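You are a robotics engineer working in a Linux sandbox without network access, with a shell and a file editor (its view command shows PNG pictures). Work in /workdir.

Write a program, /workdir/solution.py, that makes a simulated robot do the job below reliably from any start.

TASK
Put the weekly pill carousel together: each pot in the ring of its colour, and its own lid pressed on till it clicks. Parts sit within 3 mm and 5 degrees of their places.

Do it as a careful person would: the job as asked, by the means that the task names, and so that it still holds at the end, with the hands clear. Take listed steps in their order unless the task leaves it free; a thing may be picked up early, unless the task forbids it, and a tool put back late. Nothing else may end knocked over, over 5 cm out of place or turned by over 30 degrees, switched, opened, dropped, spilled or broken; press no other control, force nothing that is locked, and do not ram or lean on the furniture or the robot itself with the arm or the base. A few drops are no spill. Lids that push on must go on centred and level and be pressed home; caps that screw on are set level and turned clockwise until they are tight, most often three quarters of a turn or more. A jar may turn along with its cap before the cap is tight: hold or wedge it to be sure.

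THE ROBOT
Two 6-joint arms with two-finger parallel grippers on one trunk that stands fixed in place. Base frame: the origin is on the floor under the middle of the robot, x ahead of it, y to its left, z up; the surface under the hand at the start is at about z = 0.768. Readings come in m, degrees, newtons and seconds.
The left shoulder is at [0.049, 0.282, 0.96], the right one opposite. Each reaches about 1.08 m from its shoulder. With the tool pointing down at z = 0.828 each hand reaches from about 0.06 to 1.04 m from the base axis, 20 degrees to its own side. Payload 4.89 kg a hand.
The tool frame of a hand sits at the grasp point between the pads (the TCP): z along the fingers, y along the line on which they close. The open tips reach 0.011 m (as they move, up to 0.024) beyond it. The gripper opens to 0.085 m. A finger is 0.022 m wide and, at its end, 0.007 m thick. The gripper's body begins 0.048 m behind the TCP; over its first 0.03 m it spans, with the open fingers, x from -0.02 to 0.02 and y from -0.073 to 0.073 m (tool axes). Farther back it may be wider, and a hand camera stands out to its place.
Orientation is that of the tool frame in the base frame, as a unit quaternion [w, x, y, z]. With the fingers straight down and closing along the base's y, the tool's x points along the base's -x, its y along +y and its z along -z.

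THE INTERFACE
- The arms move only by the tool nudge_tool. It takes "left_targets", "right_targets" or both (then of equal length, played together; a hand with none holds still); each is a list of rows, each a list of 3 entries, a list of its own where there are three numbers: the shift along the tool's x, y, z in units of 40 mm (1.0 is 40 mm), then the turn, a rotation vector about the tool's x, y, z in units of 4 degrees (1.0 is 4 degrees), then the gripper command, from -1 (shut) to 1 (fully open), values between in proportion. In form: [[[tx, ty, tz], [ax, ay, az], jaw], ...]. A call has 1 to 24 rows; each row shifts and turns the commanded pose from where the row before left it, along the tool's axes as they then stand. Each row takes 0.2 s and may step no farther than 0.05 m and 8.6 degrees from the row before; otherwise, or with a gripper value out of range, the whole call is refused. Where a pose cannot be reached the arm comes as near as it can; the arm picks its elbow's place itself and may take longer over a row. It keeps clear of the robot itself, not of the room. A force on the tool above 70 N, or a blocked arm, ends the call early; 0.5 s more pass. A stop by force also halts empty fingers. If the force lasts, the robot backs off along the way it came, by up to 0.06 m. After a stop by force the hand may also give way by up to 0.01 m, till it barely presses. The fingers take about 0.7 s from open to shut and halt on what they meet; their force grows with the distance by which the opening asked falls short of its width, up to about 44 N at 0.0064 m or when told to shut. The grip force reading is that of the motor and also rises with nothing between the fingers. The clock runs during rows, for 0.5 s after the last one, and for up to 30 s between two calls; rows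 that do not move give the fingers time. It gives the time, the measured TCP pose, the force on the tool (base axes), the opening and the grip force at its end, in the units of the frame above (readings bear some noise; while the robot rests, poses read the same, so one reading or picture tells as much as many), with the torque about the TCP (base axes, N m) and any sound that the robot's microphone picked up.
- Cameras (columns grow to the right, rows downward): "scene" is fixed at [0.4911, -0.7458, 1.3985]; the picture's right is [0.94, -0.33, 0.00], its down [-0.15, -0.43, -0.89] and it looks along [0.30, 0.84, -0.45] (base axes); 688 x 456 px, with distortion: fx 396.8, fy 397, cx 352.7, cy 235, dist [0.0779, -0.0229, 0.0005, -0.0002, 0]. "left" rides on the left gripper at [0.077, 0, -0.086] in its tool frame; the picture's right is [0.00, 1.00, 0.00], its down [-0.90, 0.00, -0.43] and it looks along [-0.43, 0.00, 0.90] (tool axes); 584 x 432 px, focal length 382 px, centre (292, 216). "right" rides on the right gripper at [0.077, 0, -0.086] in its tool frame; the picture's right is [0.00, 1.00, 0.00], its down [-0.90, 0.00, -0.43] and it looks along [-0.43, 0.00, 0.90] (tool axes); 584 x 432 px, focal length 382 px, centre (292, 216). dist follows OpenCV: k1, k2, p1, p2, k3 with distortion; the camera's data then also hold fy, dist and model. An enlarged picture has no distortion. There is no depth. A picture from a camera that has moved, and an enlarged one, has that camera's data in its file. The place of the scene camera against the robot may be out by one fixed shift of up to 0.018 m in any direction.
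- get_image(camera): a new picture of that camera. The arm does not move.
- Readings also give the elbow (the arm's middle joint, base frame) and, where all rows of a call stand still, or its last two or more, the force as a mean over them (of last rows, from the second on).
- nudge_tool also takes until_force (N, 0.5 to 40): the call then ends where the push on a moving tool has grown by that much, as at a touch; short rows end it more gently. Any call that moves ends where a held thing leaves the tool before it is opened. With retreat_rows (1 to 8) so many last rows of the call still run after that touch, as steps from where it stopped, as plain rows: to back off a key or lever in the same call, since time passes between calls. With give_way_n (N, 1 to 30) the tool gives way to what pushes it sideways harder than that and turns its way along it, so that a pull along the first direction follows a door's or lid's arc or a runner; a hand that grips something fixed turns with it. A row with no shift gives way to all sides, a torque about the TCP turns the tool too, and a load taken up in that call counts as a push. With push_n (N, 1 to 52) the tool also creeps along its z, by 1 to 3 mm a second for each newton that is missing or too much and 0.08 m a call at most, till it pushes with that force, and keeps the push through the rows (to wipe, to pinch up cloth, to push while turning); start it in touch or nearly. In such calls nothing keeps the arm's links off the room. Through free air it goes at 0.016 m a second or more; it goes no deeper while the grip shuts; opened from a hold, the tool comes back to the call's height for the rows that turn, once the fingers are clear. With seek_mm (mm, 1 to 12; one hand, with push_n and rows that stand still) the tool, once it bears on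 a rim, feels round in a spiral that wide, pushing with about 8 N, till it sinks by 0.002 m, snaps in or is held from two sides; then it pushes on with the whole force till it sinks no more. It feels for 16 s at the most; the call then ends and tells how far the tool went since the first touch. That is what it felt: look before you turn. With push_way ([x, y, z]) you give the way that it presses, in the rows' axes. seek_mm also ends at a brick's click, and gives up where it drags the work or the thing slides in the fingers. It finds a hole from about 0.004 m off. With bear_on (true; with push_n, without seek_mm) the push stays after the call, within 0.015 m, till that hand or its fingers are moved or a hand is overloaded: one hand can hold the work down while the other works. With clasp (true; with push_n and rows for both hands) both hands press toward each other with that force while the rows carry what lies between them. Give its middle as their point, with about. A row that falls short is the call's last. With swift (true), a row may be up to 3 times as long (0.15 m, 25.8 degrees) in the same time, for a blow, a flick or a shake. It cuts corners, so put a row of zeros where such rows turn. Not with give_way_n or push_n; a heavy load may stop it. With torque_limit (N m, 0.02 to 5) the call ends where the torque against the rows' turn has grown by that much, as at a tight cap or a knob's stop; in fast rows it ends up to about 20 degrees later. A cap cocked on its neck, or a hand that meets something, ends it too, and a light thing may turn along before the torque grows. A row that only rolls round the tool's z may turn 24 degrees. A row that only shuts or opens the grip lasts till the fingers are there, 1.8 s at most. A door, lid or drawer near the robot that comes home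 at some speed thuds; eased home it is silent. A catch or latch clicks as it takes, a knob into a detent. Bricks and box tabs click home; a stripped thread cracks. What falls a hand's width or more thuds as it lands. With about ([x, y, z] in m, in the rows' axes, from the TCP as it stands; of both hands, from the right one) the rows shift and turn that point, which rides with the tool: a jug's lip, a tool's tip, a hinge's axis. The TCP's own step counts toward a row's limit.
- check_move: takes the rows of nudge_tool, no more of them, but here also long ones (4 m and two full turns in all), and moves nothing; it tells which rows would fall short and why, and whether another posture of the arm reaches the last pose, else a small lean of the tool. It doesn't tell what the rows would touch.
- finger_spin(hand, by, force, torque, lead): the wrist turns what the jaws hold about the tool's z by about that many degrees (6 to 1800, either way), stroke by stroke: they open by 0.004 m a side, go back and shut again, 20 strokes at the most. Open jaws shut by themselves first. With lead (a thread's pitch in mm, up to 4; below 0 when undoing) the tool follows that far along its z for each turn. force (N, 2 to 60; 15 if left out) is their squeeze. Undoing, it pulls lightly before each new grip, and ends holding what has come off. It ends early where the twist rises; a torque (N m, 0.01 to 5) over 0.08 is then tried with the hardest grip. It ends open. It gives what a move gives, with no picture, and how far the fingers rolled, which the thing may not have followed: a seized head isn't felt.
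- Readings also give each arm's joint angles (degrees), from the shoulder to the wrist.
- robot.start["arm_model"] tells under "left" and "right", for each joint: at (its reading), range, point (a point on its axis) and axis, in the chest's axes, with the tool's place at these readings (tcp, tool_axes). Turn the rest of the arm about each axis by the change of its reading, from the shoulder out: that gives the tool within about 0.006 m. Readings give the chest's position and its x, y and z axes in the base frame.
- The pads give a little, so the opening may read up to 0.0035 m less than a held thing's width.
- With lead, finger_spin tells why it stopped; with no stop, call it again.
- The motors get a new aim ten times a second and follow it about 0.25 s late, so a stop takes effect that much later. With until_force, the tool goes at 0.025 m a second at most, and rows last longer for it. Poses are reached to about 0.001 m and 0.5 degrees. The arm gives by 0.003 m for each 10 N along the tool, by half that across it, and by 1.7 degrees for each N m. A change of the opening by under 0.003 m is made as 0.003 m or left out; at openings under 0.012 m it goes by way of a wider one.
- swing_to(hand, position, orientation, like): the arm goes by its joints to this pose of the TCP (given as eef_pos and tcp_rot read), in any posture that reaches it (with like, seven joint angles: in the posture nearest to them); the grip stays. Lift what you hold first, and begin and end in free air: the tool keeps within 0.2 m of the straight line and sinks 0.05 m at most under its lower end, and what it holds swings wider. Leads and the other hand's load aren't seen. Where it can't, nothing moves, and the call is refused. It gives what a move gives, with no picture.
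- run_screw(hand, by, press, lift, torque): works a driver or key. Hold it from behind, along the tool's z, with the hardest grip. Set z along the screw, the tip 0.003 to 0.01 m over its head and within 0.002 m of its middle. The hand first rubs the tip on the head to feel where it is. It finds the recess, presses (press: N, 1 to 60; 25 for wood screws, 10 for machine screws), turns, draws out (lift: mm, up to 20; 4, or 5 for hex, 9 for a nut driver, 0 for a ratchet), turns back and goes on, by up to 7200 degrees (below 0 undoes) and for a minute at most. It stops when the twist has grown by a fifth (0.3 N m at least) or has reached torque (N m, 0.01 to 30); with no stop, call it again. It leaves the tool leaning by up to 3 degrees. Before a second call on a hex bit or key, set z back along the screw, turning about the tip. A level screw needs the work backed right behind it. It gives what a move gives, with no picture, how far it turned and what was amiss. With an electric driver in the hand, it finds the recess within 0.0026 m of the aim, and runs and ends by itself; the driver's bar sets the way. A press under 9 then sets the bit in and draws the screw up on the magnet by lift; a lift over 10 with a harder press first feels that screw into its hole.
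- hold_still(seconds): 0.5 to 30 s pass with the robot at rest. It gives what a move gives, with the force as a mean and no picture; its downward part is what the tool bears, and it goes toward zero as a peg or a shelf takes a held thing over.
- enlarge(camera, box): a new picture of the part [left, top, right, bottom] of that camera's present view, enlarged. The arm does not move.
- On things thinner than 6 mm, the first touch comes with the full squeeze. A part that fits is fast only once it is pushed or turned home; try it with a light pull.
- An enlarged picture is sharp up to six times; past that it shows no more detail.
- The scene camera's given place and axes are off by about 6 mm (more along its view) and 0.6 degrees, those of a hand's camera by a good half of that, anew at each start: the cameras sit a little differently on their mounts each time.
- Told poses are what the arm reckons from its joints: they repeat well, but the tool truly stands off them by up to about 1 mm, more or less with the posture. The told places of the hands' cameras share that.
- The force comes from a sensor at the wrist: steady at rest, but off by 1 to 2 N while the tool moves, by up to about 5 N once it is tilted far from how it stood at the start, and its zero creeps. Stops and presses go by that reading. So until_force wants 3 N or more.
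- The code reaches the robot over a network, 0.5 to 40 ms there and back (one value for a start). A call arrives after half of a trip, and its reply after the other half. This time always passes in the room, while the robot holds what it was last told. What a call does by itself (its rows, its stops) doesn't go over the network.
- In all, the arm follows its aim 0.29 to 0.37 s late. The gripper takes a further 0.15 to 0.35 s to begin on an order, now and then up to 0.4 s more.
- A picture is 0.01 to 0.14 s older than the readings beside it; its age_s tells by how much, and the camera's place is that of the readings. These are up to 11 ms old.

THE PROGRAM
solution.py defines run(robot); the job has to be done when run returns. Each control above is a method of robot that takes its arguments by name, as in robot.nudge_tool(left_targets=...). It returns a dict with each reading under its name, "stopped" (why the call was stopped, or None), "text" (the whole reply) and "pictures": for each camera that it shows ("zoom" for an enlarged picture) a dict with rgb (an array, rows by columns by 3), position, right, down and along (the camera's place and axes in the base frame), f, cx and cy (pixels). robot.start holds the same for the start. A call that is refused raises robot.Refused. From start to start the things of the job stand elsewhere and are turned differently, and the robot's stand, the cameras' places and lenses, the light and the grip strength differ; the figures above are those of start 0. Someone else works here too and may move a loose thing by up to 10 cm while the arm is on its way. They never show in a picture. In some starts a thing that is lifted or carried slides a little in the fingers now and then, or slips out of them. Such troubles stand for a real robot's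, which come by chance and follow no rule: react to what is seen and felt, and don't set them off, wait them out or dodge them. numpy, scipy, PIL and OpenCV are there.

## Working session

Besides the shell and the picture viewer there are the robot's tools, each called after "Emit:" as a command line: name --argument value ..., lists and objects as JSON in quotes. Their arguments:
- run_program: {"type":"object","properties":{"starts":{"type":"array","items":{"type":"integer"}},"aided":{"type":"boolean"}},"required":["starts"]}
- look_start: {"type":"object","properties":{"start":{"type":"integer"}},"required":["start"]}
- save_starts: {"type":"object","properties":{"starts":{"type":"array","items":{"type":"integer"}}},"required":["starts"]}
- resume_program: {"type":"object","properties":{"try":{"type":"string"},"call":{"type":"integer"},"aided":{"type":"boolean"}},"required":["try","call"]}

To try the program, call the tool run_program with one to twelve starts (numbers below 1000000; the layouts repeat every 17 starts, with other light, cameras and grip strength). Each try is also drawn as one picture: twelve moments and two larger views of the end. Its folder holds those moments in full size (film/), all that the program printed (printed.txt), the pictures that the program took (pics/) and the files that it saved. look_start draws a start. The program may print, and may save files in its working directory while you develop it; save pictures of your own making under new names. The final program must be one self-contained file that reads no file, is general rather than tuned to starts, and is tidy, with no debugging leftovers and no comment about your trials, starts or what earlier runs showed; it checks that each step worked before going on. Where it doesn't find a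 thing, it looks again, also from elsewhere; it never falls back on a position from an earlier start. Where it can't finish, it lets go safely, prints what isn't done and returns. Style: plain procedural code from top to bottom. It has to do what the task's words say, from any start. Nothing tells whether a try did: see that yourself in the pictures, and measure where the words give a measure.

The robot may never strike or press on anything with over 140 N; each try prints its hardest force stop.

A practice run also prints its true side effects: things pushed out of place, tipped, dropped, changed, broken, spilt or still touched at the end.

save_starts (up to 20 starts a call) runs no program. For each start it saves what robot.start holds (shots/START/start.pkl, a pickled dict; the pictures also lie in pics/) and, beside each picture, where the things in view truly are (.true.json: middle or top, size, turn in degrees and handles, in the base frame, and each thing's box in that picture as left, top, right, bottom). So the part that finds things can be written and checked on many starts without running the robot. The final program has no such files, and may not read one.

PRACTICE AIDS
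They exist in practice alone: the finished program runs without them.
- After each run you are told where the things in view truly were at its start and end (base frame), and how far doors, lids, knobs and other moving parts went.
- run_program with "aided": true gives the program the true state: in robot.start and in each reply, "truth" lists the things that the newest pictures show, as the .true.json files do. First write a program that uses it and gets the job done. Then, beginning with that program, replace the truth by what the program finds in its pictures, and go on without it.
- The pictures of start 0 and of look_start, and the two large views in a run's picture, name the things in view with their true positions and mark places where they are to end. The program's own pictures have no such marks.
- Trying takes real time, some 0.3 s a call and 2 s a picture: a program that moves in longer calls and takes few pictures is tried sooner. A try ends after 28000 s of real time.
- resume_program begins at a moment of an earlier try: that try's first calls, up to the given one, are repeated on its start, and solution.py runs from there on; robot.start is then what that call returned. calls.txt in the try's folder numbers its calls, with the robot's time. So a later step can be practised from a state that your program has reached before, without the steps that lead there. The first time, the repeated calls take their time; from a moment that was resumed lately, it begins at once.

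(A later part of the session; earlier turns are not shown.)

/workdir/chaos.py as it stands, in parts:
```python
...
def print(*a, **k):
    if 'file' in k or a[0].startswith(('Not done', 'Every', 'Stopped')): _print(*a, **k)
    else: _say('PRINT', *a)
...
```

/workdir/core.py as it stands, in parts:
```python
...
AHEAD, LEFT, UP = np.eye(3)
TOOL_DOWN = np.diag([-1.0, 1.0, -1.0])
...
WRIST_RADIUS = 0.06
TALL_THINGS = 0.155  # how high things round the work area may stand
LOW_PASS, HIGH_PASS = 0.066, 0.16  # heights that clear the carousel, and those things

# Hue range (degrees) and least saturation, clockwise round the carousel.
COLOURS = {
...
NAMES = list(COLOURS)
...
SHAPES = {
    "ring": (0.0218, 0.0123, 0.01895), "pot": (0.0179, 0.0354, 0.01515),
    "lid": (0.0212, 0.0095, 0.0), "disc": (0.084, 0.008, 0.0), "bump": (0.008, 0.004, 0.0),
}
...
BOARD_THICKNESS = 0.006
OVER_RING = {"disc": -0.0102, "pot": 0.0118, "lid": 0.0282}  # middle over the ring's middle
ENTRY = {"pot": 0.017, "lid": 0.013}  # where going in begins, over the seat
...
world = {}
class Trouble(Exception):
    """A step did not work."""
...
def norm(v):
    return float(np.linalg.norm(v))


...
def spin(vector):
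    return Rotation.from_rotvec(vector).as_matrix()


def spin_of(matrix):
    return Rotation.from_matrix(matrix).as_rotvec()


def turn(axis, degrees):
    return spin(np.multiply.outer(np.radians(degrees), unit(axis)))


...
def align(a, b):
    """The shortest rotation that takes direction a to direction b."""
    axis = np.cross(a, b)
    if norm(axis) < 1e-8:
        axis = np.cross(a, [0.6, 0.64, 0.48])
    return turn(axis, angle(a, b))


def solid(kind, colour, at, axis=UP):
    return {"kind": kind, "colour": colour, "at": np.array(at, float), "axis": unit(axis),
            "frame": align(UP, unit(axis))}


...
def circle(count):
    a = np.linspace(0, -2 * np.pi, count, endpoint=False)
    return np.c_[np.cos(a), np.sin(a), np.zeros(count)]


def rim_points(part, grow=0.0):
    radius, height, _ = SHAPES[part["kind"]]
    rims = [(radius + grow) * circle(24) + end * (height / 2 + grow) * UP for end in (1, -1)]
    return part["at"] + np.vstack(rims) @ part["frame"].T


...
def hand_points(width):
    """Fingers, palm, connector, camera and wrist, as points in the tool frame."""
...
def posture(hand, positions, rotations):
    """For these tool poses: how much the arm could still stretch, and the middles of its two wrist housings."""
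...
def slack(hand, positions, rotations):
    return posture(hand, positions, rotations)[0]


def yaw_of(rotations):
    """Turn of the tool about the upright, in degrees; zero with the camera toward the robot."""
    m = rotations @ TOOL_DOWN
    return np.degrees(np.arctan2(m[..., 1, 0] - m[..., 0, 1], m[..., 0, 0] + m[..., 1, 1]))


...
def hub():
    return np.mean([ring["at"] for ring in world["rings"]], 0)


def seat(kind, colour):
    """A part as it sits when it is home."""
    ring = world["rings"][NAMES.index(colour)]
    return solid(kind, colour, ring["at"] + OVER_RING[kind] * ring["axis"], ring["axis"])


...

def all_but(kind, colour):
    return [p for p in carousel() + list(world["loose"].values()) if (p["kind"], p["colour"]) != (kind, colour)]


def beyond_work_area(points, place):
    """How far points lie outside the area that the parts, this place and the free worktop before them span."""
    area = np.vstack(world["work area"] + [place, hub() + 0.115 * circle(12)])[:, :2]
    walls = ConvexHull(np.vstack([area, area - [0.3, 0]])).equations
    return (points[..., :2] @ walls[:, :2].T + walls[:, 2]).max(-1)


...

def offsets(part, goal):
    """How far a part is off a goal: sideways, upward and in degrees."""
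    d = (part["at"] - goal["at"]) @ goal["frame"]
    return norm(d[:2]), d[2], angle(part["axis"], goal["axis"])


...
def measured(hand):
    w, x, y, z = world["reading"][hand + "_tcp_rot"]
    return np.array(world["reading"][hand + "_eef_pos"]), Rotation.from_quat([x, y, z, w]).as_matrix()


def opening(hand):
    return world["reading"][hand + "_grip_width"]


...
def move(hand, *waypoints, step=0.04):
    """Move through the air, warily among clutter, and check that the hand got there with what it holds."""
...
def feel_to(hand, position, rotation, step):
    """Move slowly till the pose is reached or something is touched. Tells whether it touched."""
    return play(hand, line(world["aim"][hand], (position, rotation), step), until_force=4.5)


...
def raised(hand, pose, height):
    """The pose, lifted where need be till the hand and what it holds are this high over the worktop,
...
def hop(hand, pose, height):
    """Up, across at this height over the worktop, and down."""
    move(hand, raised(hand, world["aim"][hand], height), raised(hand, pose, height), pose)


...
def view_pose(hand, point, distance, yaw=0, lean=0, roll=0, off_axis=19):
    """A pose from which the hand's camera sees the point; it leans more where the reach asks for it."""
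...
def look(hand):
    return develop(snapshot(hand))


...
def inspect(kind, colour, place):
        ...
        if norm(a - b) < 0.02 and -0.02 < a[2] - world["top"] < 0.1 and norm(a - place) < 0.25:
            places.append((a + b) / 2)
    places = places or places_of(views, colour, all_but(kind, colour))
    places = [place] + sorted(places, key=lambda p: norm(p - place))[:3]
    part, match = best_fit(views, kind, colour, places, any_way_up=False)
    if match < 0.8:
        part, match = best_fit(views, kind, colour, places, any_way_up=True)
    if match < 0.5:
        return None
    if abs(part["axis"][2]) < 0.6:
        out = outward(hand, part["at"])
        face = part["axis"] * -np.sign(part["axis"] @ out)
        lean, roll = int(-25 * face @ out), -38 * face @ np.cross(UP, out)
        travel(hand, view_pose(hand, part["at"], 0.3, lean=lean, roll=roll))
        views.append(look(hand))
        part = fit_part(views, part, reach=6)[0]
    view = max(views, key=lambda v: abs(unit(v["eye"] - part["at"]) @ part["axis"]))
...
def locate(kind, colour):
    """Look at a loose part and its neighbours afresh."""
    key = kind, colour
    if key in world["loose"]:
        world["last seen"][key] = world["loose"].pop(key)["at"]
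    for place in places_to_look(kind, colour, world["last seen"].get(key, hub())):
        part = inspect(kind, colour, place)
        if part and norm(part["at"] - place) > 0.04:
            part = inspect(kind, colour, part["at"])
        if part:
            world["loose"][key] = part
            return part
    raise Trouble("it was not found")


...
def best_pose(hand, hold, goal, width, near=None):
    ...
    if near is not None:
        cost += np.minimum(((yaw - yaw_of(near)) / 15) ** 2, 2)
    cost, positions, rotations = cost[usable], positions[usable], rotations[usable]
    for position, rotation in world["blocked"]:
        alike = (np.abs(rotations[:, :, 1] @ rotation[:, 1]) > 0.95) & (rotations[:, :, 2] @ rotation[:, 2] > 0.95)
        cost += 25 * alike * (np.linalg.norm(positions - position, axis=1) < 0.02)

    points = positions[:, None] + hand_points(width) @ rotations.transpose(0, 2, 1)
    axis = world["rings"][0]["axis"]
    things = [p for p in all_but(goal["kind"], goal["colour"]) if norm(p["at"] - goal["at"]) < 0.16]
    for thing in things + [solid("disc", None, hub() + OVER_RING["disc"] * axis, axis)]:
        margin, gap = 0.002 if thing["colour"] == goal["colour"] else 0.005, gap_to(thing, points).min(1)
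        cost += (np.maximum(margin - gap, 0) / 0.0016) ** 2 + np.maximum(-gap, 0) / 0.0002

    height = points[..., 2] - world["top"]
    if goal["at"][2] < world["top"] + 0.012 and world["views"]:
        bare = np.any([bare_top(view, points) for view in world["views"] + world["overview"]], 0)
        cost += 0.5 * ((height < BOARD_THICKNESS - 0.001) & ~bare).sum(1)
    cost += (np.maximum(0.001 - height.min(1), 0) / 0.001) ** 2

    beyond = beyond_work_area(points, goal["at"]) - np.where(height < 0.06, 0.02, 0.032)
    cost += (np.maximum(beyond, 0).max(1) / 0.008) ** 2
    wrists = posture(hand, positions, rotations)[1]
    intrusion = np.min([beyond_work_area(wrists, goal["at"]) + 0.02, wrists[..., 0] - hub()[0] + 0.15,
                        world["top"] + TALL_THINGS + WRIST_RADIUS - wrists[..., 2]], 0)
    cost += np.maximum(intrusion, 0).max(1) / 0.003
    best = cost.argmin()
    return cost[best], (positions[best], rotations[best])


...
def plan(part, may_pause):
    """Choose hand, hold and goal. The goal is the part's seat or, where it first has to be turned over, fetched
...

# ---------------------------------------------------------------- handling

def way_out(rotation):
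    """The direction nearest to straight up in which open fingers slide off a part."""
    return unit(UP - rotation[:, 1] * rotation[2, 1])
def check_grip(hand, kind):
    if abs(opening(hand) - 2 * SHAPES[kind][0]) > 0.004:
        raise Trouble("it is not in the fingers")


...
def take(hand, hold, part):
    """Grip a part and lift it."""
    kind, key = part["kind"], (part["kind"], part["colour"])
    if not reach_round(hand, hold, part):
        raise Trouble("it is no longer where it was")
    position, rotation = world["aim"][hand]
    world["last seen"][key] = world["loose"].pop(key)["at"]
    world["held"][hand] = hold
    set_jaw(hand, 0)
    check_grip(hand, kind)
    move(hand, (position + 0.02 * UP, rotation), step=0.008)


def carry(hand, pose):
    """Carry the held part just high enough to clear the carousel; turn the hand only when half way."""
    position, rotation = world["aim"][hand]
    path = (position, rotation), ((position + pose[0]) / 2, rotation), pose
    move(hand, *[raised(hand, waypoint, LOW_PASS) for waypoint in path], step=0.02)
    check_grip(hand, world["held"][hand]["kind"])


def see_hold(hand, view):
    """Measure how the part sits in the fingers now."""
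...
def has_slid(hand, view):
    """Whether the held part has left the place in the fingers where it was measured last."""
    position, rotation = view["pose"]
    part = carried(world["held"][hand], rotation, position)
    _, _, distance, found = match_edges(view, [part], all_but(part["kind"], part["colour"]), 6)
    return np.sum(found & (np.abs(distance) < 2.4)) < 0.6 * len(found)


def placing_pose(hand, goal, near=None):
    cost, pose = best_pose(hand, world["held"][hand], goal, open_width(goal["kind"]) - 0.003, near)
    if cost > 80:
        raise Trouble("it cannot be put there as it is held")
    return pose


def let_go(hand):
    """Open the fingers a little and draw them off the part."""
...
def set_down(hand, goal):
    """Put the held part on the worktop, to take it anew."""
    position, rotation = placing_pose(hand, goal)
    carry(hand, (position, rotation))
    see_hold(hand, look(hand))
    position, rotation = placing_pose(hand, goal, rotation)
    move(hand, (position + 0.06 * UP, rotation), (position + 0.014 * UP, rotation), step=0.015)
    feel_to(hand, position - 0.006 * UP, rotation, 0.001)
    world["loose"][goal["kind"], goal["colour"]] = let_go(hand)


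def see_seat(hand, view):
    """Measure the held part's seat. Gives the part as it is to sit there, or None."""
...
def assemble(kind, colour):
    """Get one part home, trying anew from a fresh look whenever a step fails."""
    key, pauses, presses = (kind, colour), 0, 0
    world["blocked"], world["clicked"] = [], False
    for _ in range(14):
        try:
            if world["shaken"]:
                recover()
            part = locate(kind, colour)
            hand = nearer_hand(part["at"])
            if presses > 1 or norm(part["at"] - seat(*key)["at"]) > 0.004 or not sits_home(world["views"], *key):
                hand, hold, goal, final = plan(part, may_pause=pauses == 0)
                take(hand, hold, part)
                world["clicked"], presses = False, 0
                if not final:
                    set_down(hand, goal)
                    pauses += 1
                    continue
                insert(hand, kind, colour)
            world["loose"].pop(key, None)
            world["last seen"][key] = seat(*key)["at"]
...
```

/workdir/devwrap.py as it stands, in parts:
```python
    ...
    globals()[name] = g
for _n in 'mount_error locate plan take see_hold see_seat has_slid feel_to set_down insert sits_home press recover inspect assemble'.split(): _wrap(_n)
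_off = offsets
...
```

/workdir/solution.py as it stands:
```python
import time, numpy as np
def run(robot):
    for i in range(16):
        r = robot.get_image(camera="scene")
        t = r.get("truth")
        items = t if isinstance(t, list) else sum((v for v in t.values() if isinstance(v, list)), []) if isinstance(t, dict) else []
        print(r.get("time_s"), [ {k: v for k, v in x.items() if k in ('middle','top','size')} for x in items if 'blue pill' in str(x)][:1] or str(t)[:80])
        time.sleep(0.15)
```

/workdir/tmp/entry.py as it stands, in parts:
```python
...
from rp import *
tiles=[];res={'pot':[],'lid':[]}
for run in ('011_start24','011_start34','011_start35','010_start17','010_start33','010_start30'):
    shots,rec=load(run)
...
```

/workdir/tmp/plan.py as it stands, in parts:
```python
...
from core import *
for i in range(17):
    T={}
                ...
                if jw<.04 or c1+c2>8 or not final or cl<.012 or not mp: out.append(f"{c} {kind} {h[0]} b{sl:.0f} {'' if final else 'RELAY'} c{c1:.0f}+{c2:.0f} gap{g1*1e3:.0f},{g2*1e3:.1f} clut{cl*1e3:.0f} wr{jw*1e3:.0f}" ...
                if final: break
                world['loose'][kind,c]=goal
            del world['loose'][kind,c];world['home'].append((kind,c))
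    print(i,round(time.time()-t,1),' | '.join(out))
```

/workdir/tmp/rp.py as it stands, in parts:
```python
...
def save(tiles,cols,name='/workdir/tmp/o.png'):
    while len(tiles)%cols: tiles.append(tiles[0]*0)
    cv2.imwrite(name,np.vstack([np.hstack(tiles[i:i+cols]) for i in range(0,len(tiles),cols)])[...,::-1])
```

```bash
cd /workdir && cat > tmp/edit.py <<'E'
s=open('tmp/core_v4.py').read()
def rep(a,b):
    global s
    assert s.count(a)==1,(s.count(a),a)
    s=s.replace(a,b)
def repf(name,b):
    global s
    i=s.index('\ndef '+name+'(')+1; j=s.index('\n\n\n',i)
    s=s[:i]+b.strip('\n')+s[j:]
rep(''' "bump": (0.008, 0.004, 0.0),''','')
rep('''and those things
''','''and those things
CLEARANCE = 0.008  # between a carried part and what it passes
''')
rep('''def all_but(kind, colour):''','''def disc():
    axis = world["rings"][0]["axis"]
    return solid("disc", None, hub() + OVER_RING["disc"] * axis, axis)


def all_but(kind, colour):''')
rep('''def offsets(part, goal):''','''def wrist_intrusion(hand, positions, rotations, place):
    """How far, at these tool poses, the wrist dips into the space where tall things may stand."""
    wrists = posture(hand, positions, rotations)[1]
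    depth = np.min([beyond_work_area(wrists, place) + 0.02, wrists[..., 0] - hub()[0] + 0.15,
                    world["top"] + TALL_THINGS + WRIST_RADIUS - wrists[..., 2]], 0)
    return np.maximum(depth, 0).max(-1)


def ground(points, things):
    """Height of what lies under these points or close beside them."""
    height = world["top"] + np.where(beyond_work_area(points, hub()) > 0.04, LOW_PASS - CLEARANCE, BOARD_THICKNESS)
    for thing in things:
        rim, (x, y, _) = rim_points(thing, 0.001), thing["at"]
        radius = np.hypot(rim[:, 0] - x, rim[:, 1] - y).max() + CLEARANCE
        over = (points[..., 0] - x) ** 2 + (points[..., 1] - y) ** 2 < radius ** 2
        height[over] = np.maximum(height[over], rim[:, 2].max())
    return height


def offsets(part, goal):''')
rep('''    axis = world["rings"][0]["axis"]
    things = [p''','''    things = [p''')
rep('''things + [solid("disc", None, hub() + OVER_RING["disc"] * axis, axis)]:''','things + [disc()]:')
rep('''    wrists = posture(hand, positions, rotations)[1]
    intrusion = np.min([beyond_work_area(wrists, goal["at"]) + 0.02, wrists[..., 0] - hub()[0] + 0.15,
                        world["top"] + TALL_THINGS + WRIST_RADIUS - wrists[..., 2]], 0)
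    cost += np.maximum(intrusion, 0).max(1) / 0.003
''','''    cost += wrist_intrusion(hand, positions, rotations, goal["at"]) / 0.003
''')
repf('line','''
def blend(first, last, shares):
    """Tool rotations between two; yaw and lean change evenly, so the wrist never winds up."""
    leans = [spin_of(align(-UP, r[:, 2])) for r in (first, last)]
    yaws = (1 - shares) * yaw_of(first) + shares * yaw_of(last)
    return spin(np.outer(1 - shares, leans[0]) + np.outer(shares, leans[1])) @ turn(UP, yaws) @ TOOL_DOWN


def line(start, end, step):
    """Poses along a straight line, each within a row's step of the one before."""
    leans = [spin_of(align(-UP, r[:, 2])) for _, r in (start, end)]
    degrees = np.hypot(yaw_of(end[1]) - yaw_of(start[1]), np.degrees(norm(leans[1] - leans[0])))
    count = int(max(norm(end[0] - start[0]) / step, degrees / 6.5)) + 1
    shares = np.arange(1, count + 1) / count
    return list(zip(start[0] + np.outer(shares, end[0] - start[0]), blend(start[1], end[1], shares)))
''')
rep('''

# ---------------------------------------------------------------- handling
''','''

def low_route(hand, start, end):
    """Poses that take the held part to the end pose, or to just over it. Of many curves the one is chosen
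    on which the part stays lowest, so that it has not far to fall, and a lid keeps off the well between the pots."""
    hold = world["held"][hand]
    a, b = (position + rotation @ hold["at"] for position, rotation in (start, end))
    t = np.linspace(0, 1, len(line(start, end, 0.012)) + len(line(start, end, 1)))
    rotations = blend(start[1], end[1], np.clip(2 * t - 0.5, 0, 1))
    bends = np.array(list(itertools.product((0, -0.1, 0.1, -0.25, 0.25, -0.45, 0.45, -0.7, 0.7, -1, 1), repeat=2)))
    aside = bends @ [3 * t * (1 - t) ** 2, 3 * t ** 2 * (1 - t)]
    middles = (a + np.outer(t, b - a) + aside[..., None] * np.cross(UP, b - a)) * [1, 1, 0]
    steps = np.linalg.norm(np.diff(middles, axis=1, prepend=middles[:, :1]), axis=2)
    positions = (middles - rotations @ hold["at"]) * [1, 1, 0]

    body = np.vstack([hand_points(opening(hand)), rim_points(hold)]) @ rotations.transpose(0, 2, 1)
    under = ground(positions[:, :, None] + body, all_but(hold["kind"], hold["colour"]) + [disc()])
    least = (under + CLEARANCE - body[..., 2]).max(2)
    least += wrist_intrusion(hand, positions + least[..., None] * UP, rotations, hub())
    least[:, [0, -1]] = np.maximum(least[:, [0, -1]], [start[0][2], end[0][2]])
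    along = steps.cumsum(1)
    positions[..., 2] = (least[:, None] - np.abs(along[:, None] - along[..., None])).max(2)

    cost = 1 + (positions[..., 2] + body[..., 2].min(1) - world["top"]) / 0.007
    cost += np.maximum(beyond_work_area(middles, hub()) + 0.02, 0) / 0.004
    cost += np.maximum(0.004 - slack(hand, positions, rotations), 0) / 0.0002
    cost += 30 * (hold["kind"] == "lid") * (np.linalg.norm(middles - hub() * [1, 1, 0], axis=2) < 0.05)
    return list(zip(positions[(cost * steps).sum(1).argmin()], rotations))


# ---------------------------------------------------------------- handling
''')
rep('''    move(hand, (position + 0.02 * UP, rotation), step=0.008)
''','''    move(hand, (position + 0.015 * UP, rotation), step=0.008)
    see_hold(hand, look(hand))
''')
rep('"""Grip a part and lift it."""','"""Grip a part, lift it, and see how it is held."""')
repf('carry','''
def carry(hand, pose):
    move(hand, *[raised(hand, waypoint, 0) for waypoint in low_route(hand, world["aim"][hand], pose)], step=0.02)
    check_grip(hand, world["held"][hand]["kind"])
''')
rep('''    move(hand, (position + 0.06 * UP, rotation), (position + 0.014 * UP, rotation), step=0.015)
''','''    carry(hand, (position, rotation))
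''')
repf('insert','''
def look_from_aside(hand, kind, colour):
    """Measure the held part and its seat from where neither hides the other; seek the carousel if it has gone."""
    goal = seat(kind, colour)
    yaw = yaw_of(placing_pose(hand, goal)[1])
    carry(hand, raised(hand, view_pose(hand, goal["at"], 0.18 if kind == "pot" else 0.155, yaw, off_axis=15), LOW_PASS))
    view = look(hand)
    see_hold(hand, view)
    seen = see_seat(hand, view)
    if seen is None:
        carry(hand, view_pose(hand, hub(), 0.32, off_axis=15))
        seen = see_seat(hand, look(hand))
    return seen or goal


def insert(hand, kind, colour):
    """Bring the held part over its seat, lower it till it rests there, and let go.
    Part and seat are measured by one camera from close by, so that its errors cancel."""
    for attempt in range(5):
        goal = seat(kind, colour)
        if attempt or norm(measured(hand)[0] - goal["at"]) < 0.08:
            goal = look_from_aside(hand, kind, colour)
        position, rotation = placing_pose(hand, goal)
        carry(hand, (position, rotation))
        view = look(hand)
        seen = see_seat(hand, view)
        if seen is None or norm(seen["at"] - goal["at"]) > 0.005 or (attempt < 3 and has_slid(hand, view)):
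            continue
        position, up = position + seen["at"] - goal["at"], goal["axis"]
        move(hand, (position + (world["aim"][hand][0] - position) @ up * up, rotation))
        if not feel_to(hand, position + ENTRY[kind] * up, rotation, 0.002):
            feel_to(hand, position - 0.005 * up, rotation, 0.001)
        check_grip(hand, kind)
        if (measured(hand)[0] - position) @ up < 0.003:
            let_go(hand)
            return
    raise Trouble("it does not go into its seat")
''')
rep('''                    carry(hand, (position, rotation))
                    feel_to(hand, position - 0.015''','''                    hop(hand, (position + 0.04 * UP, rotation), LOW_PASS)
                    feel_to(hand, position - 0.015''')
rep('''    raise Trouble("it was not found")''','''    return None''')
rep('"""Look at a loose part and its neighbours afresh."""','"""Look at a loose part and its neighbours afresh. Gives the part, or None if it is nowhere to be seen."""')
rep('''            part = locate(kind, colour)
''','''            part = locate(kind, colour)
            if part is None:
                print(f"{colour} {kind}: it was not found")
                return
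''')
open('core.py','w').write(s)
E
python3 tmp/edit.py && python3 - <<'E'
s=open('/workdir/tmp/plan.py').read()
s=s.replace("                if final: break","""                world['held']={h:hold};world['reading']={h+'_grip_width':2*SHAPES[kind][0]};t=time.time();R=low_route(h,(p1[0]+.015*UP,p1[1]),p2);dt=time.time()-t
                M=np.array([q+r@hold['at'] for q,r in R])
                for u,v in zip(M,M[1:]):
                    hh=np.clip((v[2]-SHAPES[kind][1]/2-top-.014)/.05,0,1);cv2.line(img,px(u),px(v),(int(255*(1-hh)),0,int(255*hh)),1+int(hh>.5),cv2.LINE_AA)
                if final: break""")
s=s.replace("    out=[]\n","""    out=[];img=np.full((330,720,3),255,'u1');px=lambda q:(int(360-(q[1]-bc[1])*900),int(150-(q[0]-bc[0])*900));tiles.append(img)
    for q in all_but(0,0)+[disc()]: cv2.circle(img,px(q['at']),int(SHAPES[q['kind']][0]*900),dict(zip(NAMES,[(0,0,255),(0,140,255),(0,220,220),(0,200,0),(255,0,0),(255,0,140),(200,130,255)])).get(q['colour'],(150,150,150)),1,cv2.LINE_AA)
""")
s=s.replace("for i in range(17):","tiles=[]\nfor i in (0,3,5,8,12,16):").replace("round(time.time()-t,1)","round(dt,2),len(R)")
s+="\ncv2.imwrite('tmp/o.png',np.vstack([np.hstack(tiles[k:k+2]) for k in (0,2,4)]))\n"
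open('/workdir/tmp/route.py','w').write(s)
E
python3 tmp/route.py | cut -c1-200
```

```text
0 0.18 39 
3 0.09 23 green lid r b30  c7+2 gap65,5.8 clut284 wr410
5 0.27 41 blue pot l b25  c2+2 gap68,5.9 clut2 wr77
8 0.1 25 
12 0.09 24 yellow pot l b30  c3+2 gap65,14.4 clut7 wr65 | blue lid r b10  c13+1 gap135,6.2 clut326 wr411
16 0.2 41 red pot l b40  c11+4 gap30,5.2 clut16 wr36 | yellow lid r b10  c9+0 gap43,8.6 clut296 wr456
```

View /workdir/tmp/o.png

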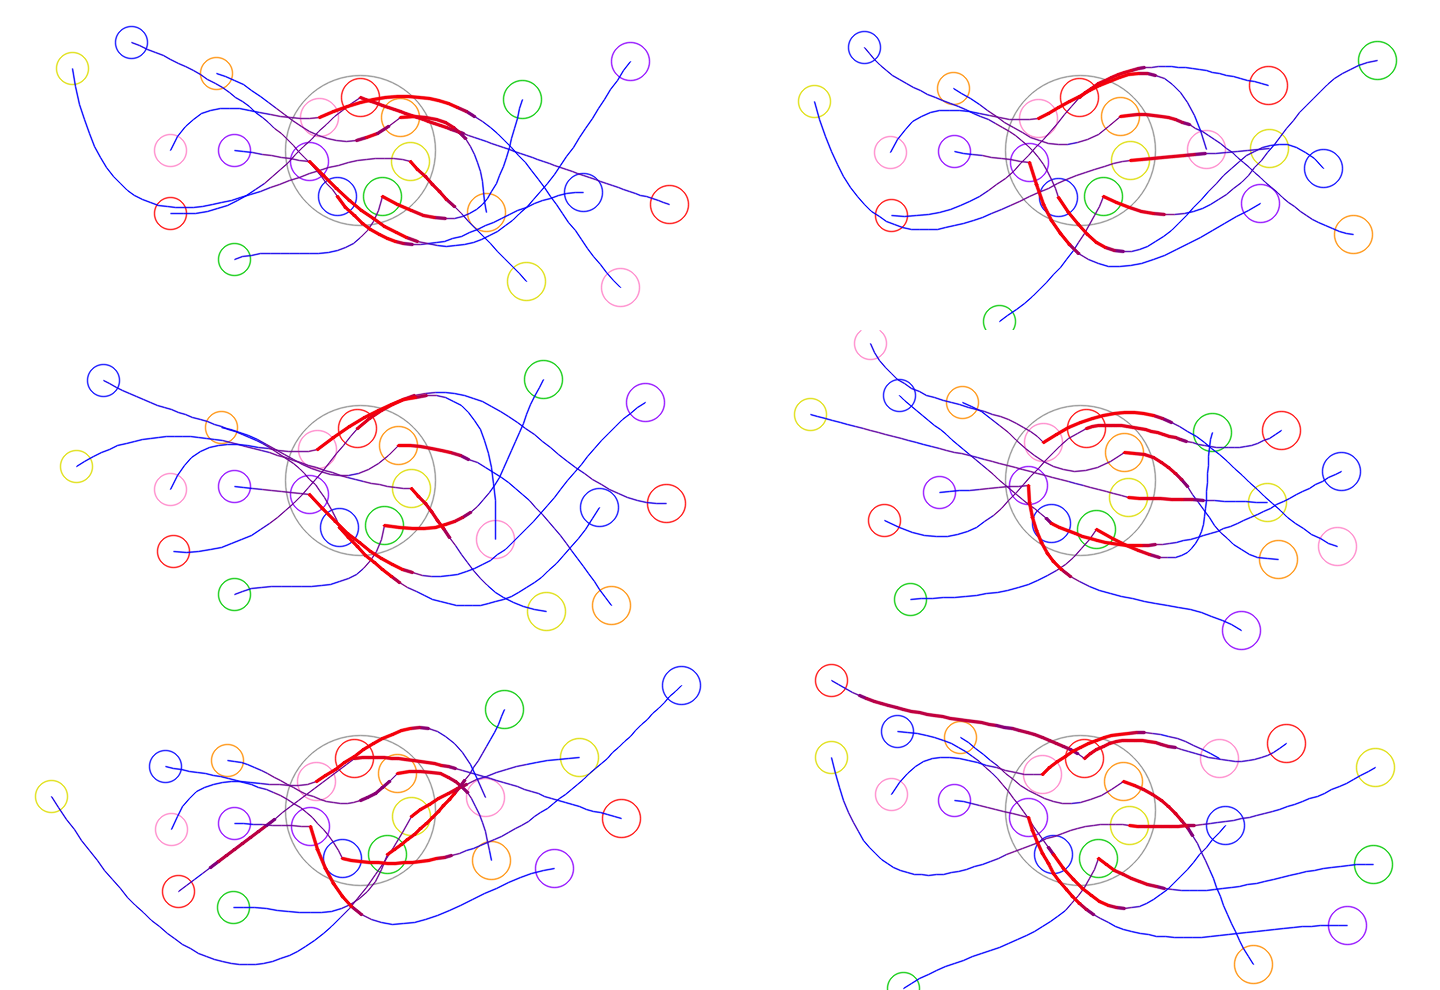

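```bash
cd /workdir && sed -i "s/press recover inspect assemble/press recover inspect assemble look_from_aside/" devwrap.py && cat core.py devwrap.py > solution.py && python3 -m pyflakes core.py 2>&1 | head; python3 -c "import core"
```

```text
python3.13: No module named pyflakes
```

Emit:
run_program --starts '[101,102,105,107,110,114]'

```text
start 101: the program ran to its end; ended at 722 s after 441 calls; force stops 0; side effects: none; picture: runs/013_start101/film.png
truly, at the start (base frame, m): pill carousel base middle [0.887, -0.063, 0.787], turned -95.0 degrees; red pill pot middle [1.031, 0.213, 0.793], turned -162.0 degrees; orange pill pot middle [0.968, 0.07, 0.795], turned -95.0 degrees; yellow pill pot middle [0.945, 0.213, 0.795], turned -95.0 degrees; green pill pot middle [0.689, 0.133, 0.789], turned -47.0 degrees; blue pill pot middle [0.974, 0.14, 0.795], turned -95.0 degrees; purple pill pot middle [0.898, 0.076, 0.795], turned -95.0 degrees; pink pill pot middle [0.904, 0.146, 0.795], turned -95.0 degrees; red pot lid middle [0.961, -0.292, 0.782], turned -72.0 degrees; orange pot lid middle [0.715, -0.256, 0.776], turned -20.0 degrees; yellow pot lid middle [0.934, -0.391, 0.782], turned -9.0 degrees; green pot lid middle [0.827, -0.389, 0.782], turned -13.0 degrees; blue pot lid middle [0.87, -0.225, 0.782], turned -18.0 degrees; purple pot lid middle [0.759, -0.36, 0.782], turned 12.0 degrees; pink pot lid middle [0.944, -0.218, 0.782], turned 1.0 degrees; tablet middle [0.739, -0.478, 0.778], turned -5.0 degrees
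truly, at the end (base frame, m): pill carousel base middle [0.88, -0.063, 0.787], turned -94.0 degrees; red pill pot middle [0.937, -0.067, 0.803], turned 151.0 degrees; orange pill pot middle [0.911, -0.111, 0.803], turned -119.0 degrees; yellow pill pot middle [0.862, -0.118, 0.803], turned 174.0 degrees; green pill pot middle [0.825, -0.084, 0.803], turned -60.0 degrees; blue pill pot middle [0.83, -0.034, 0.803], turned -41.0 degrees; purple pill pot middle [0.871, -0.006, 0.803], turned -97.0 degrees; pink pill pot middle [0.919, -0.021, 0.803], turned -120.0 degrees; red pot lid middle [0.937, -0.067, 0.82], turned 11.0 degrees; orange pot lid middle [0.911, -0.111, 0.82], turned -2.0 degrees; yellow pot lid middle [0.862, -0.118, 0.82], turned 38.0 degrees; green pot lid middle [0.825, -0.084, 0.82], turned 31.0 degrees; blue pot lid middle [0.83, -0.034, 0.82], turned 26.0 degrees; purple pot lid middle [0.871, -0.006, 0.82], turned 60.0 degrees; pink pot lid middle [0.919, -0.021, 0.82], turned -27.0 degrees; tablet middle [0.739, -0.478, 0.778], turned -5.0 degrees
truly, parts that move: sunday lid turns from 0 (shut) to 115 (open) degrees: -0 at the start, -0 to -0 on the way, -0 at the end; ultraviolet sanitiser start button slides from 0 (shut) to 3 (open) mm: -0 at the start, -0 to -0 on the way, -0 at the end; hearing aid dryer start button slides from 0 (shut) to 3 (open) mm: -0 at the start, -0 to -0 on the way, -0 at the end
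Every pot is in its ring and every lid has clicked on.

start 102: the program ran to its end; ended at 739 s after 454 calls; force stops 0; side effects: none; picture: runs/013_start102/film.png
truly, at the start (base frame, m): pill carousel base middle [0.789, 0.059, 0.791], turned -90.0 degrees; red pill pot middle [0.719, 0.269, 0.799], turned -90.0 degrees; orange pill pot middle [0.874, 0.218, 0.799], turned 174.0 degrees; yellow pill pot middle [0.88, 0.379, 0.799], turned 105.0 degrees; green pill pot middle [0.667, 0.199, 0.796], turned -3.0 degrees; blue pill pot middle [0.908, 0.313, 0.797], turned -38.0 degrees; purple pill pot middle [0.789, 0.199, 0.799], turned -90.0 degrees; pink pill pot middle [0.789, 0.269, 0.799], turned -90.0 degrees; red pot lid middle [0.728, -0.285, 0.783], turned 100.0 degrees; orange pot lid middle [0.72, -0.081, 0.786], turned -90.0 degrees; yellow pot lid middle [0.643, -0.126, 0.78], turned 53.0 degrees; green pot lid middle [0.845, -0.122, 0.786], turned 151.0 degrees; blue pot lid middle [0.742, -0.189, 0.786], turned -135.0 degrees; purple pot lid middle [0.887, -0.241, 0.786], turned 26.0 degrees; pink pot lid middle [0.636, -0.23, 0.78], turned 42.0 degrees; folded glasses middle [0.524, 0.718, 0.795], turned -50.0 degrees
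truly, at the end (base frame, m): pill carousel base middle [0.784, 0.059, 0.791], turned -90.0 degrees; red pill pot middle [0.841, 0.059, 0.807], turned -90.0 degrees; orange pill pot middle [0.819, 0.014, 0.807], turned -178.0 degrees; yellow pill pot middle [0.771, 0.003, 0.807], turned 46.0 degrees; green pill pot middle [0.732, 0.034, 0.807], turned -2.0 degrees; blue pill pot middle [0.731, 0.084, 0.807], turned -82.0 degrees; purple pill pot middle [0.771, 0.116, 0.807], turned -91.0 degrees; pink pill pot middle [0.82, 0.105, 0.807], turned -104.0 degrees; red pot lid middle [0.841, 0.059, 0.823], turned -112.0 degrees; orange pot lid middle [0.819, 0.014, 0.823], turned -35.0 degrees; yellow pot lid middle [0.771, 0.003, 0.823], turned 51.0 degrees; green pot lid middle [0.732, 0.034, 0.823], turned 111.0 degrees; blue pot lid middle [0.731, 0.084, 0.823], turned -87.0 degrees; purple pot lid middle [0.771, 0.116, 0.823], turned 65.0 degrees; pink pot lid middle [0.82, 0.105, 0.823], turned 17.0 degrees; tablet middle [0.678, -0.367, 0.781], turned 0.0 degrees
truly, parts that move: sunday lid turns from 0 (shut) to 115 (open) degrees: -0 at the start, -0 to -0 on the way, -0 at the end; hearing aid dryer start button slides from 0 (shut) to 3 (open) mm: -0 at the start, -0 to -0 on the way, -0 at the end; ultraviolet sanitiser start button slides from 0 (shut) to 3 (open) mm: -0 at the start, -0 to -0 on the way, -0 at the end; ultraviolet sanitiser lid turns from 0 (shut) to 105 (open) degrees: -0 at the start, -0 to -0 on the way, -0 at the end
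orange lid: stopped in row 11 (right hand): the held thing left the tool; the commanded pose is now the measured one
Every pot is in its ring and every lid has clicked on.

start 105: the program ran to its end; ended at 791 s after 477 calls; force stops 0; side effects: none; picture: runs/013_start105/film.png
truly, at the start (base frame, m): pill carousel base middle [0.733, 0.055, 0.776], turned -89.0 degrees; red pill pot middle [0.66, 0.264, 0.784], turned -89.0 degrees; orange pill pot middle [0.801, 0.196, 0.784], turned -89.0 degrees; yellow pill pot middle [0.787, 0.35, 0.784], turned 4.0 degrees; green pill pot middle [0.542, 0.145, 0.778], turned 146.0 degrees; blue pill pot middle [0.847, 0.295, 0.783], turned -115.0 degrees; purple pill pot middle [0.731, 0.195, 0.784], turned -89.0 degrees; pink pill pot middle [0.73, 0.265, 0.784], turned -89.0 degrees; red pot lid middle [0.805, -0.154, 0.771], turned -89.0 degrees; orange pot lid middle [0.639, -0.249, 0.771], turned 35.0 degrees; yellow pot lid middle [0.735, -0.155, 0.771], turned -89.0 degrees; green pot lid middle [0.833, -0.275, 0.77], turned 96.0 degrees; blue pot lid middle [0.713, -0.216, 0.771], turned 91.0 degrees; purple pot lid middle [0.673, -0.146, 0.771], turned -16.0 degrees; pink pot lid middle [0.734, -0.085, 0.771], turned -89.0 degrees; sunday lid middle [0.762, -0.331, 0.783], turned to -0.0 degrees (shut 0.0, open 115.0)
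truly, at the end (base frame, m): pill carousel base middle [0.725, 0.055, 0.776], turned -90.0 degrees; red pill pot middle [0.783, 0.056, 0.792], turned -90.0 degrees; orange pill pot middle [0.761, 0.01, 0.792], turned -80.0 degrees; yellow pill pot middle [0.712, -0.001, 0.792], turned -50.0 degrees; green pill pot middle [0.673, 0.03, 0.792], turned 144.0 degrees; blue pill pot middle [0.672, 0.08, 0.792], turned -165.0 degrees; purple pill pot middle [0.711, 0.111, 0.792], turned -92.0 degrees; pink pill pot middle [0.761, 0.101, 0.792], turned -105.0 degrees; red pot lid middle [0.783, 0.056, 0.809], turned -153.0 degrees; orange pot lid middle [0.761, 0.01, 0.809], turned 116.0 degrees; yellow pot lid middle [0.712, -0.001, 0.809], turned -93.0 degrees; green pot lid middle [0.673, 0.03, 0.809], turned 54.0 degrees; blue pot lid middle [0.672, 0.08, 0.809], turned 136.0 degrees; purple pot lid middle [0.711, 0.111, 0.809], turned -11.0 degrees; pink pot lid middle [0.761, 0.101, 0.809], turned -114.0 degrees; sunday lid middle [0.762, -0.331, 0.783], turned to -0.0 degrees (shut 0.0, open 115.0)
truly, parts that move: sunday lid turns from 0 (shut) to 115 (open) degrees: -0 at the start, -0 to -0 on the way, -0 at the end; ultraviolet sanitiser start button slides from 0 (shut) to 3 (open) mm: -0 at the start, -0 to -0 on the way, -0 at the end; dispenser carousel turns from 0 (shut) to 360 (open) degrees: -0 at the start, -0 to -0 on the way, -0 at the end; tablet dispenser dose button slides from 0 (shut) to 3 (open) mm: -0 at the start, -0 to -0 on the way, -0 at the end; hearing aid dryer start button slides from 0 (shut) to 3 (open) mm: -0 at the start, -0 to -0 on the way, -0 at the end; ultraviolet sanitiser lid turns from 0 (shut) to 105 (open) degrees: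 -0 at the start, -0 to -0 on the way, -0 at the end
orange pot: it is not in the fingers
green lid: it cannot be put there as it is held
Every pot is in its ring and every lid has clicked on.

start 107: the program ran to its end; ended at 683 s after 433 calls; force stops 0; side effects: none; picture: runs/013_start107/film.png
truly, at the start (base frame, m): pill carousel base middle [0.737, -0.097, 0.784], turned -87.0 degrees; red pill pot middle [0.657, 0.11, 0.792], turned -87.0 degrees; orange pill pot middle [0.795, 0.057, 0.792], turned -142.0 degrees; yellow pill pot middle [0.752, 0.218, 0.792], turned 174.0 degrees; green pill pot middle [0.61, 0.043, 0.789], turned -92.0 degrees; blue pill pot middle [0.848, 0.188, 0.789], turned 128.0 degrees; purple pill pot middle [0.73, 0.043, 0.792], turned -87.0 degrees; pink pill pot middle [0.727, 0.113, 0.792], turned -87.0 degrees; red pot lid middle [0.711, -0.437, 0.777], turned 135.0 degrees; orange pot lid middle [0.598, -0.376, 0.773], turned -102.0 degrees; yellow pot lid middle [0.591, -0.304, 0.773], turned -100.0 degrees; green pot lid middle [0.849, -0.301, 0.779], turned 168.0 degrees; blue pot lid middle [0.706, -0.363, 0.779], turned 25.0 degrees; purple pot lid middle [0.823, -0.414, 0.779], turned 19.0 degrees; pink pot lid middle [0.671, -0.248, 0.779], turned -14.0 degrees; tablet middle [0.643, -0.526, 0.774], turned 3.0 degrees
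truly, at the end (base frame, m): pill carousel base middle [0.731, -0.097, 0.784], turned -88.0 degrees; red pill pot middle [0.788, -0.095, 0.8], turned -89.0 degrees; orange pill pot middle [0.768, -0.142, 0.8], turned -131.0 degrees; yellow pill pot middle [0.719, -0.154, 0.8], turned 123.0 degrees; green pill pot middle [0.679, -0.123, 0.8], turned -93.0 degrees; blue pill pot middle [0.678, -0.074, 0.8], turned 59.0 degrees; purple pill pot middle [0.716, -0.042, 0.8], turned -91.0 degrees; pink pill pot middle [0.766, -0.051, 0.8], turned -98.0 degrees; red pot lid middle [0.788, -0.095, 0.816], turned 148.0 degrees; orange pot lid middle [0.768, -0.142, 0.816], turned -77.0 degrees; yellow pot lid middle [0.719, -0.154, 0.816], turned -94.0 degrees; green pot lid middle [0.679, -0.123, 0.816], turned 139.0 degrees; purple pot lid middle [0.716, -0.042, 0.816], turned 62.0 degrees; pink pot lid middle [0.766, -0.051, 0.816], turned -35.0 degrees; tablet middle [0.643, -0.526, 0.774], turned 3.0 degrees; sunday lid middle [0.78, -0.481, 0.791], turned to -0.0 degrees (shut 0.0, open 115.0)
truly, parts that move: ultraviolet sanitiser lid turns from 0 (shut) to 105 (open) degrees: -0 at the start, -0 to -0 on the way, -0 at the end; ultraviolet sanitiser start button slides from 0 (shut) to 3 (open) mm: -0 at the start, -0 to -0 on the way, -0 at the end; sunday lid turns from 0 (shut) to 115 (open) degrees: -0 at the start, -0 to -0 on the way, -0 at the end; top tablet drawer slides from 0 (shut) to 380 (open) mm: 0 at the start, 0 to 0 on the way, 0 at the end; monday lid turns from 0 (shut) to 115 (open) degrees: -0 at the start, -0 to -0 on the way, -0 at the end; hearing aid dryer start button slides from 0 (shut) to 3 (open) mm: -0 at the start, -0 to -0 on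 the way, -0 at the end; battery charger lid turns from 0 (shut) to 105 (open) degrees: -0 at the start, -0 to -0 on the way, -0 at the end
Every pot is in its ring and every lid has clicked on.

start 110: the program ran to its end; ended at 701 s after 446 calls; force stops 0; side effects: none; picture: runs/013_start110/film.png
truly, at the start (base frame, m): pill carousel base middle [0.87, -0.061, 0.777], turned -97.0 degrees; red pill pot middle [0.825, 0.156, 0.785], turned -97.0 degrees; orange pill pot middle [0.956, 0.07, 0.785], turned -97.0 degrees; yellow pill pot middle [0.943, 0.239, 0.785], turned -23.0 degrees; green pill pot middle [0.737, 0.127, 0.779], turned 2.0 degrees; blue pill pot middle [0.964, 0.14, 0.785], turned -97.0 degrees; purple pill pot middle [0.856, 0.095, 0.785], turned -69.0 degrees; pink pill pot middle [1.022, 0.172, 0.782], turned 85.0 degrees; red pot lid middle [0.925, -0.285, 0.772], turned 92.0 degrees; orange pot lid middle [0.782, -0.281, 0.772], turned 177.0 degrees; yellow pot lid middle [0.845, -0.269, 0.772], turned -97.0 degrees; green pot lid middle [0.923, -0.208, 0.772], turned -97.0 degrees; blue pot lid middle [0.88, -0.352, 0.772], turned 131.0 degrees; purple pot lid middle [0.703, -0.24, 0.766], turned -75.0 degrees; pink pot lid middle [0.796, -0.347, 0.772], turned -35.0 degrees; tablet middle [0.707, -0.469, 0.768], turned -7.0 degrees
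truly, at the end (base frame, m): pill carousel base middle [0.862, -0.06, 0.777], turned -96.0 degrees; red pill pot middle [0.919, -0.067, 0.793], turned -99.0 degrees; orange pill pot middle [0.892, -0.109, 0.793], turned -97.0 degrees; yellow pill pot middle [0.843, -0.115, 0.793], turned -90.0 degrees; green pill pot middle [0.807, -0.079, 0.793], turned 1.0 degrees; blue pill pot middle [0.813, -0.029, 0.793], turned -51.0 degrees; purple pill pot middle [0.856, -0.002, 0.793], turned -69.0 degrees; pink pill pot middle [0.904, -0.019, 0.793], turned 57.0 degrees; red pot lid middle [0.919, -0.067, 0.81], turned 176.0 degrees; orange pot lid middle [0.892, -0.109, 0.81], turned -167.0 degrees; yellow pot lid middle [0.843, -0.115, 0.81], turned -94.0 degrees; green pot lid middle [0.807, -0.079, 0.81], turned -136.0 degrees; blue pot lid middle [0.813, -0.029, 0.81], turned -123.0 degrees; purple pot lid middle [0.856, -0.002, 0.81], turned -76.0 degrees; pink pot lid middle [0.904, -0.019, 0.81], turned 6.0 degrees; tablet middle [0.707, -0.469, 0.768], turned -7.0 degrees
truly, parts that move: sunday lid turns from 0 (shut) to 115 (open) degrees: -0 at the start, -0 to -0 on the way, -0 at the end; ultraviolet sanitiser start button slides from 0 (shut) to 3 (open) mm: -0 at the start, -0 to -0 on the way, -0 at the end; ultraviolet sanitiser lid turns from 0 (shut) to 105 (open) degrees: -0 at the start, -0 to -0 on the way, -0 at the end; hearing aid dryer start button slides from 0 (shut) to 3 (open) mm: -0 at the start, -0 to -0 on the way, -0 at the end
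Every pot is in its ring and every lid has clicked on.

start 114: the program ran to its end; ended at 713 s after 449 calls; force stops 0; side effects: none; picture: runs/013_start114/film.png
truly, at the start (base frame, m): pill carousel base middle [0.855, -0.031, 0.78], turned -84.0 degrees; red pill pot middle [0.764, 0.171, 0.788], turned -84.0 degrees; orange pill pot middle [0.91, 0.116, 0.788], turned -84.0 degrees; yellow pill pot middle [0.87, 0.312, 0.786], turned -82.0 degrees; green pill pot middle [0.747, 0.11, 0.788], turned 162.0 degrees; blue pill pot middle [0.903, 0.185, 0.788], turned -84.0 degrees; purple pill pot middle [0.84, 0.109, 0.788], turned -84.0 degrees; pink pill pot middle [0.833, 0.178, 0.788], turned -84.0 degrees; red pot lid middle [0.846, -0.321, 0.776], turned -6.0 degrees; orange pot lid middle [0.799, -0.177, 0.776], turned -84.0 degrees; yellow pot lid middle [0.913, -0.275, 0.776], turned 23.0 degrees; green pot lid middle [0.967, -0.192, 0.776], turned 122.0 degrees; blue pot lid middle [0.993, -0.388, 0.77], turned -150.0 degrees; purple pot lid middle [0.79, -0.247, 0.776], turned 141.0 degrees; pink pot lid middle [0.869, -0.17, 0.776], turned -84.0 degrees; water jug middle [0.829, 0.412, 0.832], turned 26.0 degrees
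truly, at the end (base frame, m): pill carousel base middle [0.851, -0.03, 0.78], turned -84.0 degrees; red pill pot middle [0.908, -0.023, 0.796], turned -84.0 degrees; orange pill pot middle [0.892, -0.071, 0.796], turned -153.0 degrees; yellow pill pot middle [0.845, -0.087, 0.796], turned -147.0 degrees; green pill pot middle [0.802, -0.06, 0.796], turned 158.0 degrees; blue pill pot middle [0.796, -0.011, 0.796], turned -133.0 degrees; purple pill pot middle [0.831, 0.025, 0.796], turned -85.0 degrees; pink pill pot middle [0.882, 0.019, 0.796], turned -90.0 degrees; red pot lid middle [0.908, -0.023, 0.813], turned 76.0 degrees; orange pot lid middle [0.892, -0.071, 0.813], turned -65.0 degrees; yellow pot lid middle [0.845, -0.087, 0.813], turned 21.0 degrees; green pot lid middle [0.802, -0.06, 0.813], turned 77.0 degrees; blue pot lid middle [0.796, -0.011, 0.813], turned -61.0 degrees; purple pot lid middle [0.831, 0.025, 0.813], turned 146.0 degrees; pink pot lid middle [0.882, 0.019, 0.813], turned -102.0 degrees; water jug middle [0.829, 0.412, 0.832], turned 26.0 degrees
truly, parts that move: ultraviolet sanitiser start button slides from 0 (shut) to 3 (open) mm: -0 at the start, -0 to -0 on the way, -0 at the end; sunday lid turns from 0 (shut) to 115 (open) degrees: -0 at the start, -0 to -0 on the way, -0 at the end; hearing aid dryer start button slides from 0 (shut) to 3 (open) mm: -0 at the start, -0 to -0 on the way, -0 at the end; tablet dispenser dose button slides from 0 (shut) to 3 (open) mm: -0 at the start, -0 to -0 on the way, -0 at the end
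orange lid: it is no longer where it was
Every pot is in its ring and every lid has clicked on.
```

```bash
cd /workdir && grep -B9 -A7 "RAISED" runs/013_start105/dbg.txt | cut -c1-215 | grep -v "locate\|assemble"; python3 - <<'E'
from PIL import Image
import glob
fs=sorted(glob.glob('/workdir/runs/013_start107/pics/*.png'))
print(fs[-2:], sorted(glob.glob('/workdir/runs/013_start107/film/*'))[-3:])
W=Image.new('RGB',(1168,432))
for i,f in enumerate(fs[-2:]): W.paste(Image.open(f),(584*i,0))
W.save('/workdir/tmp/o.png')
E
```

```text
[66] insert (left,pot,red) -> None 
[68]   offsets red pot [ 0.6 -1.2  0.8]
[68] sits_home ((V),pot,red) -> True 
[72] inspect (pot,orange,[801.6 196.8 783.5]) -> <orange pot [802.5 196.6 783. ] ax[-0.5  0.  57.3]> 
[72] plan (<orange pot [802.5 196.6 783. ] ax[-0.5  0.  57.3]>) -> (left,<orange pot [ 0.   0.  26.1] ax[  0.    0.  -57.3]>,<orange pot [769.2  10.8 790.8] ax[-0.1 -0.  57.3]>,True) 
[76] feel_to (left,yaw-1lean0,0.004) -> False off[ 0.3 -0.1  0.3]
[77] feel_to (left,yaw-1lean0,0.002) -> False off[ 0.1 -0.  -0.1]
[78] take (left,<orange pot [ 0.   0.  26.1] ax[  0.    0.  -57.3]>,<orange pot [802.5 196.6 783. ] ax[-0.5  0.  57.3]>) RAISED Trouble('it is not in the fingers')
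[82] recover () -> None 
[86] inspect (pot,orange,[802.8 197.  778.9]) -> <orange pot [782.1 253.2 782.6] ax[-0.1 -0.2 57.3]> 
[90] inspect (pot,orange,[782.1 253.2 782.6]) -> <orange pot [781.6 253.1 782.5] ax[ 0.6 -0.7 57.3]> 
[90] plan (<orange pot [781.6 253.1 782.5] ax[ 0.6 -0.7 57.3]>) -> (left,<orange pot [ 0.   0.  26.1] ax[  0.    0.  -57.3]>,<orange pot [768.8  10.6 790.9] ax[-0.1 -0.  57.3]>,True) 
[94] feel_to (left,yaw1lean0,0.004) -> False off[-0.3  0.1  0.6]
[95] feel_to (left,yaw1lean0,0.002) -> False off[-0.3 -0.1  0.5]
--
[321] press (right,yellow) -> None 
[325] inspect (lid,green,[ 832.3 -274.6  768.6]) -> <green lid [ 832.5 -274.8  769. ] ax[  6.6 -11.7  55.7]> 
[325] plan (<green lid [ 832.5 -274.8  769. ] ax[  6.6 -11.7  55.7]>) -> (right,<green lid [ 7.   0.  20.7] ax[-36.8   0.  -43.9]>,<green lid [672.1  29.6 809.1] ax[-0.2  0.2 57.3]>,True) 
[330] feel_to (right,yaw-52lean26,0.004) -> False off[-0.1  0.3 -0.6]
[331] feel_to (right,yaw-52lean26,0.002) -> False off[-0.3  0.1 -0.7]
[334] see_hold <green lid [ 4.2  0.1 28. ] ax[-56.3  -0.3 -10.6]>
[334] take (right) -> None AT [ 832.3 -274.8  770. ] w0.0416 t551.3
[334] insert (right,lid,green) RAISED Trouble('it cannot be put there as it is held')
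[339] feel_to (right,yaw-51lean26,0.002) -> True off[-0.1  0.  -0.4]
[342] recover () -> None 
[346] inspect (lid,green,[564.  -60.  778.9]) -> <green lid [560.9 -58.1 764.4] ax[ 3.  -0.2 57.2]> 
[346] plan (<green lid [560.9 -58.1 764.4] ax[ 3.  -0.2 57.2]>) -> (right,<green lid [ 0.   0.  18.5] ax[  0.    0.  -57.3]>,<green lid [672.9  30.6 807.3] ax[-0.2  0.2 57.3]>,True) 
[350] feel_to (right,yaw1lean3,0.004) -> False off[0.2 0.1 0.5]
[351] feel_to (right,yaw1lean3,0.002) -> False off[ 0.3 -0.2 -0.3]
['/workdir/runs/013_start107/pics/476_right.png', '/workdir/runs/013_start107/pics/478_right.png'] ['/workdir/runs/013_start107/film/09_493s.png', '/workdir/runs/013_start107/film/10_643s.png', '/workdir/runs/013_start107/film/11_683s.png']
```

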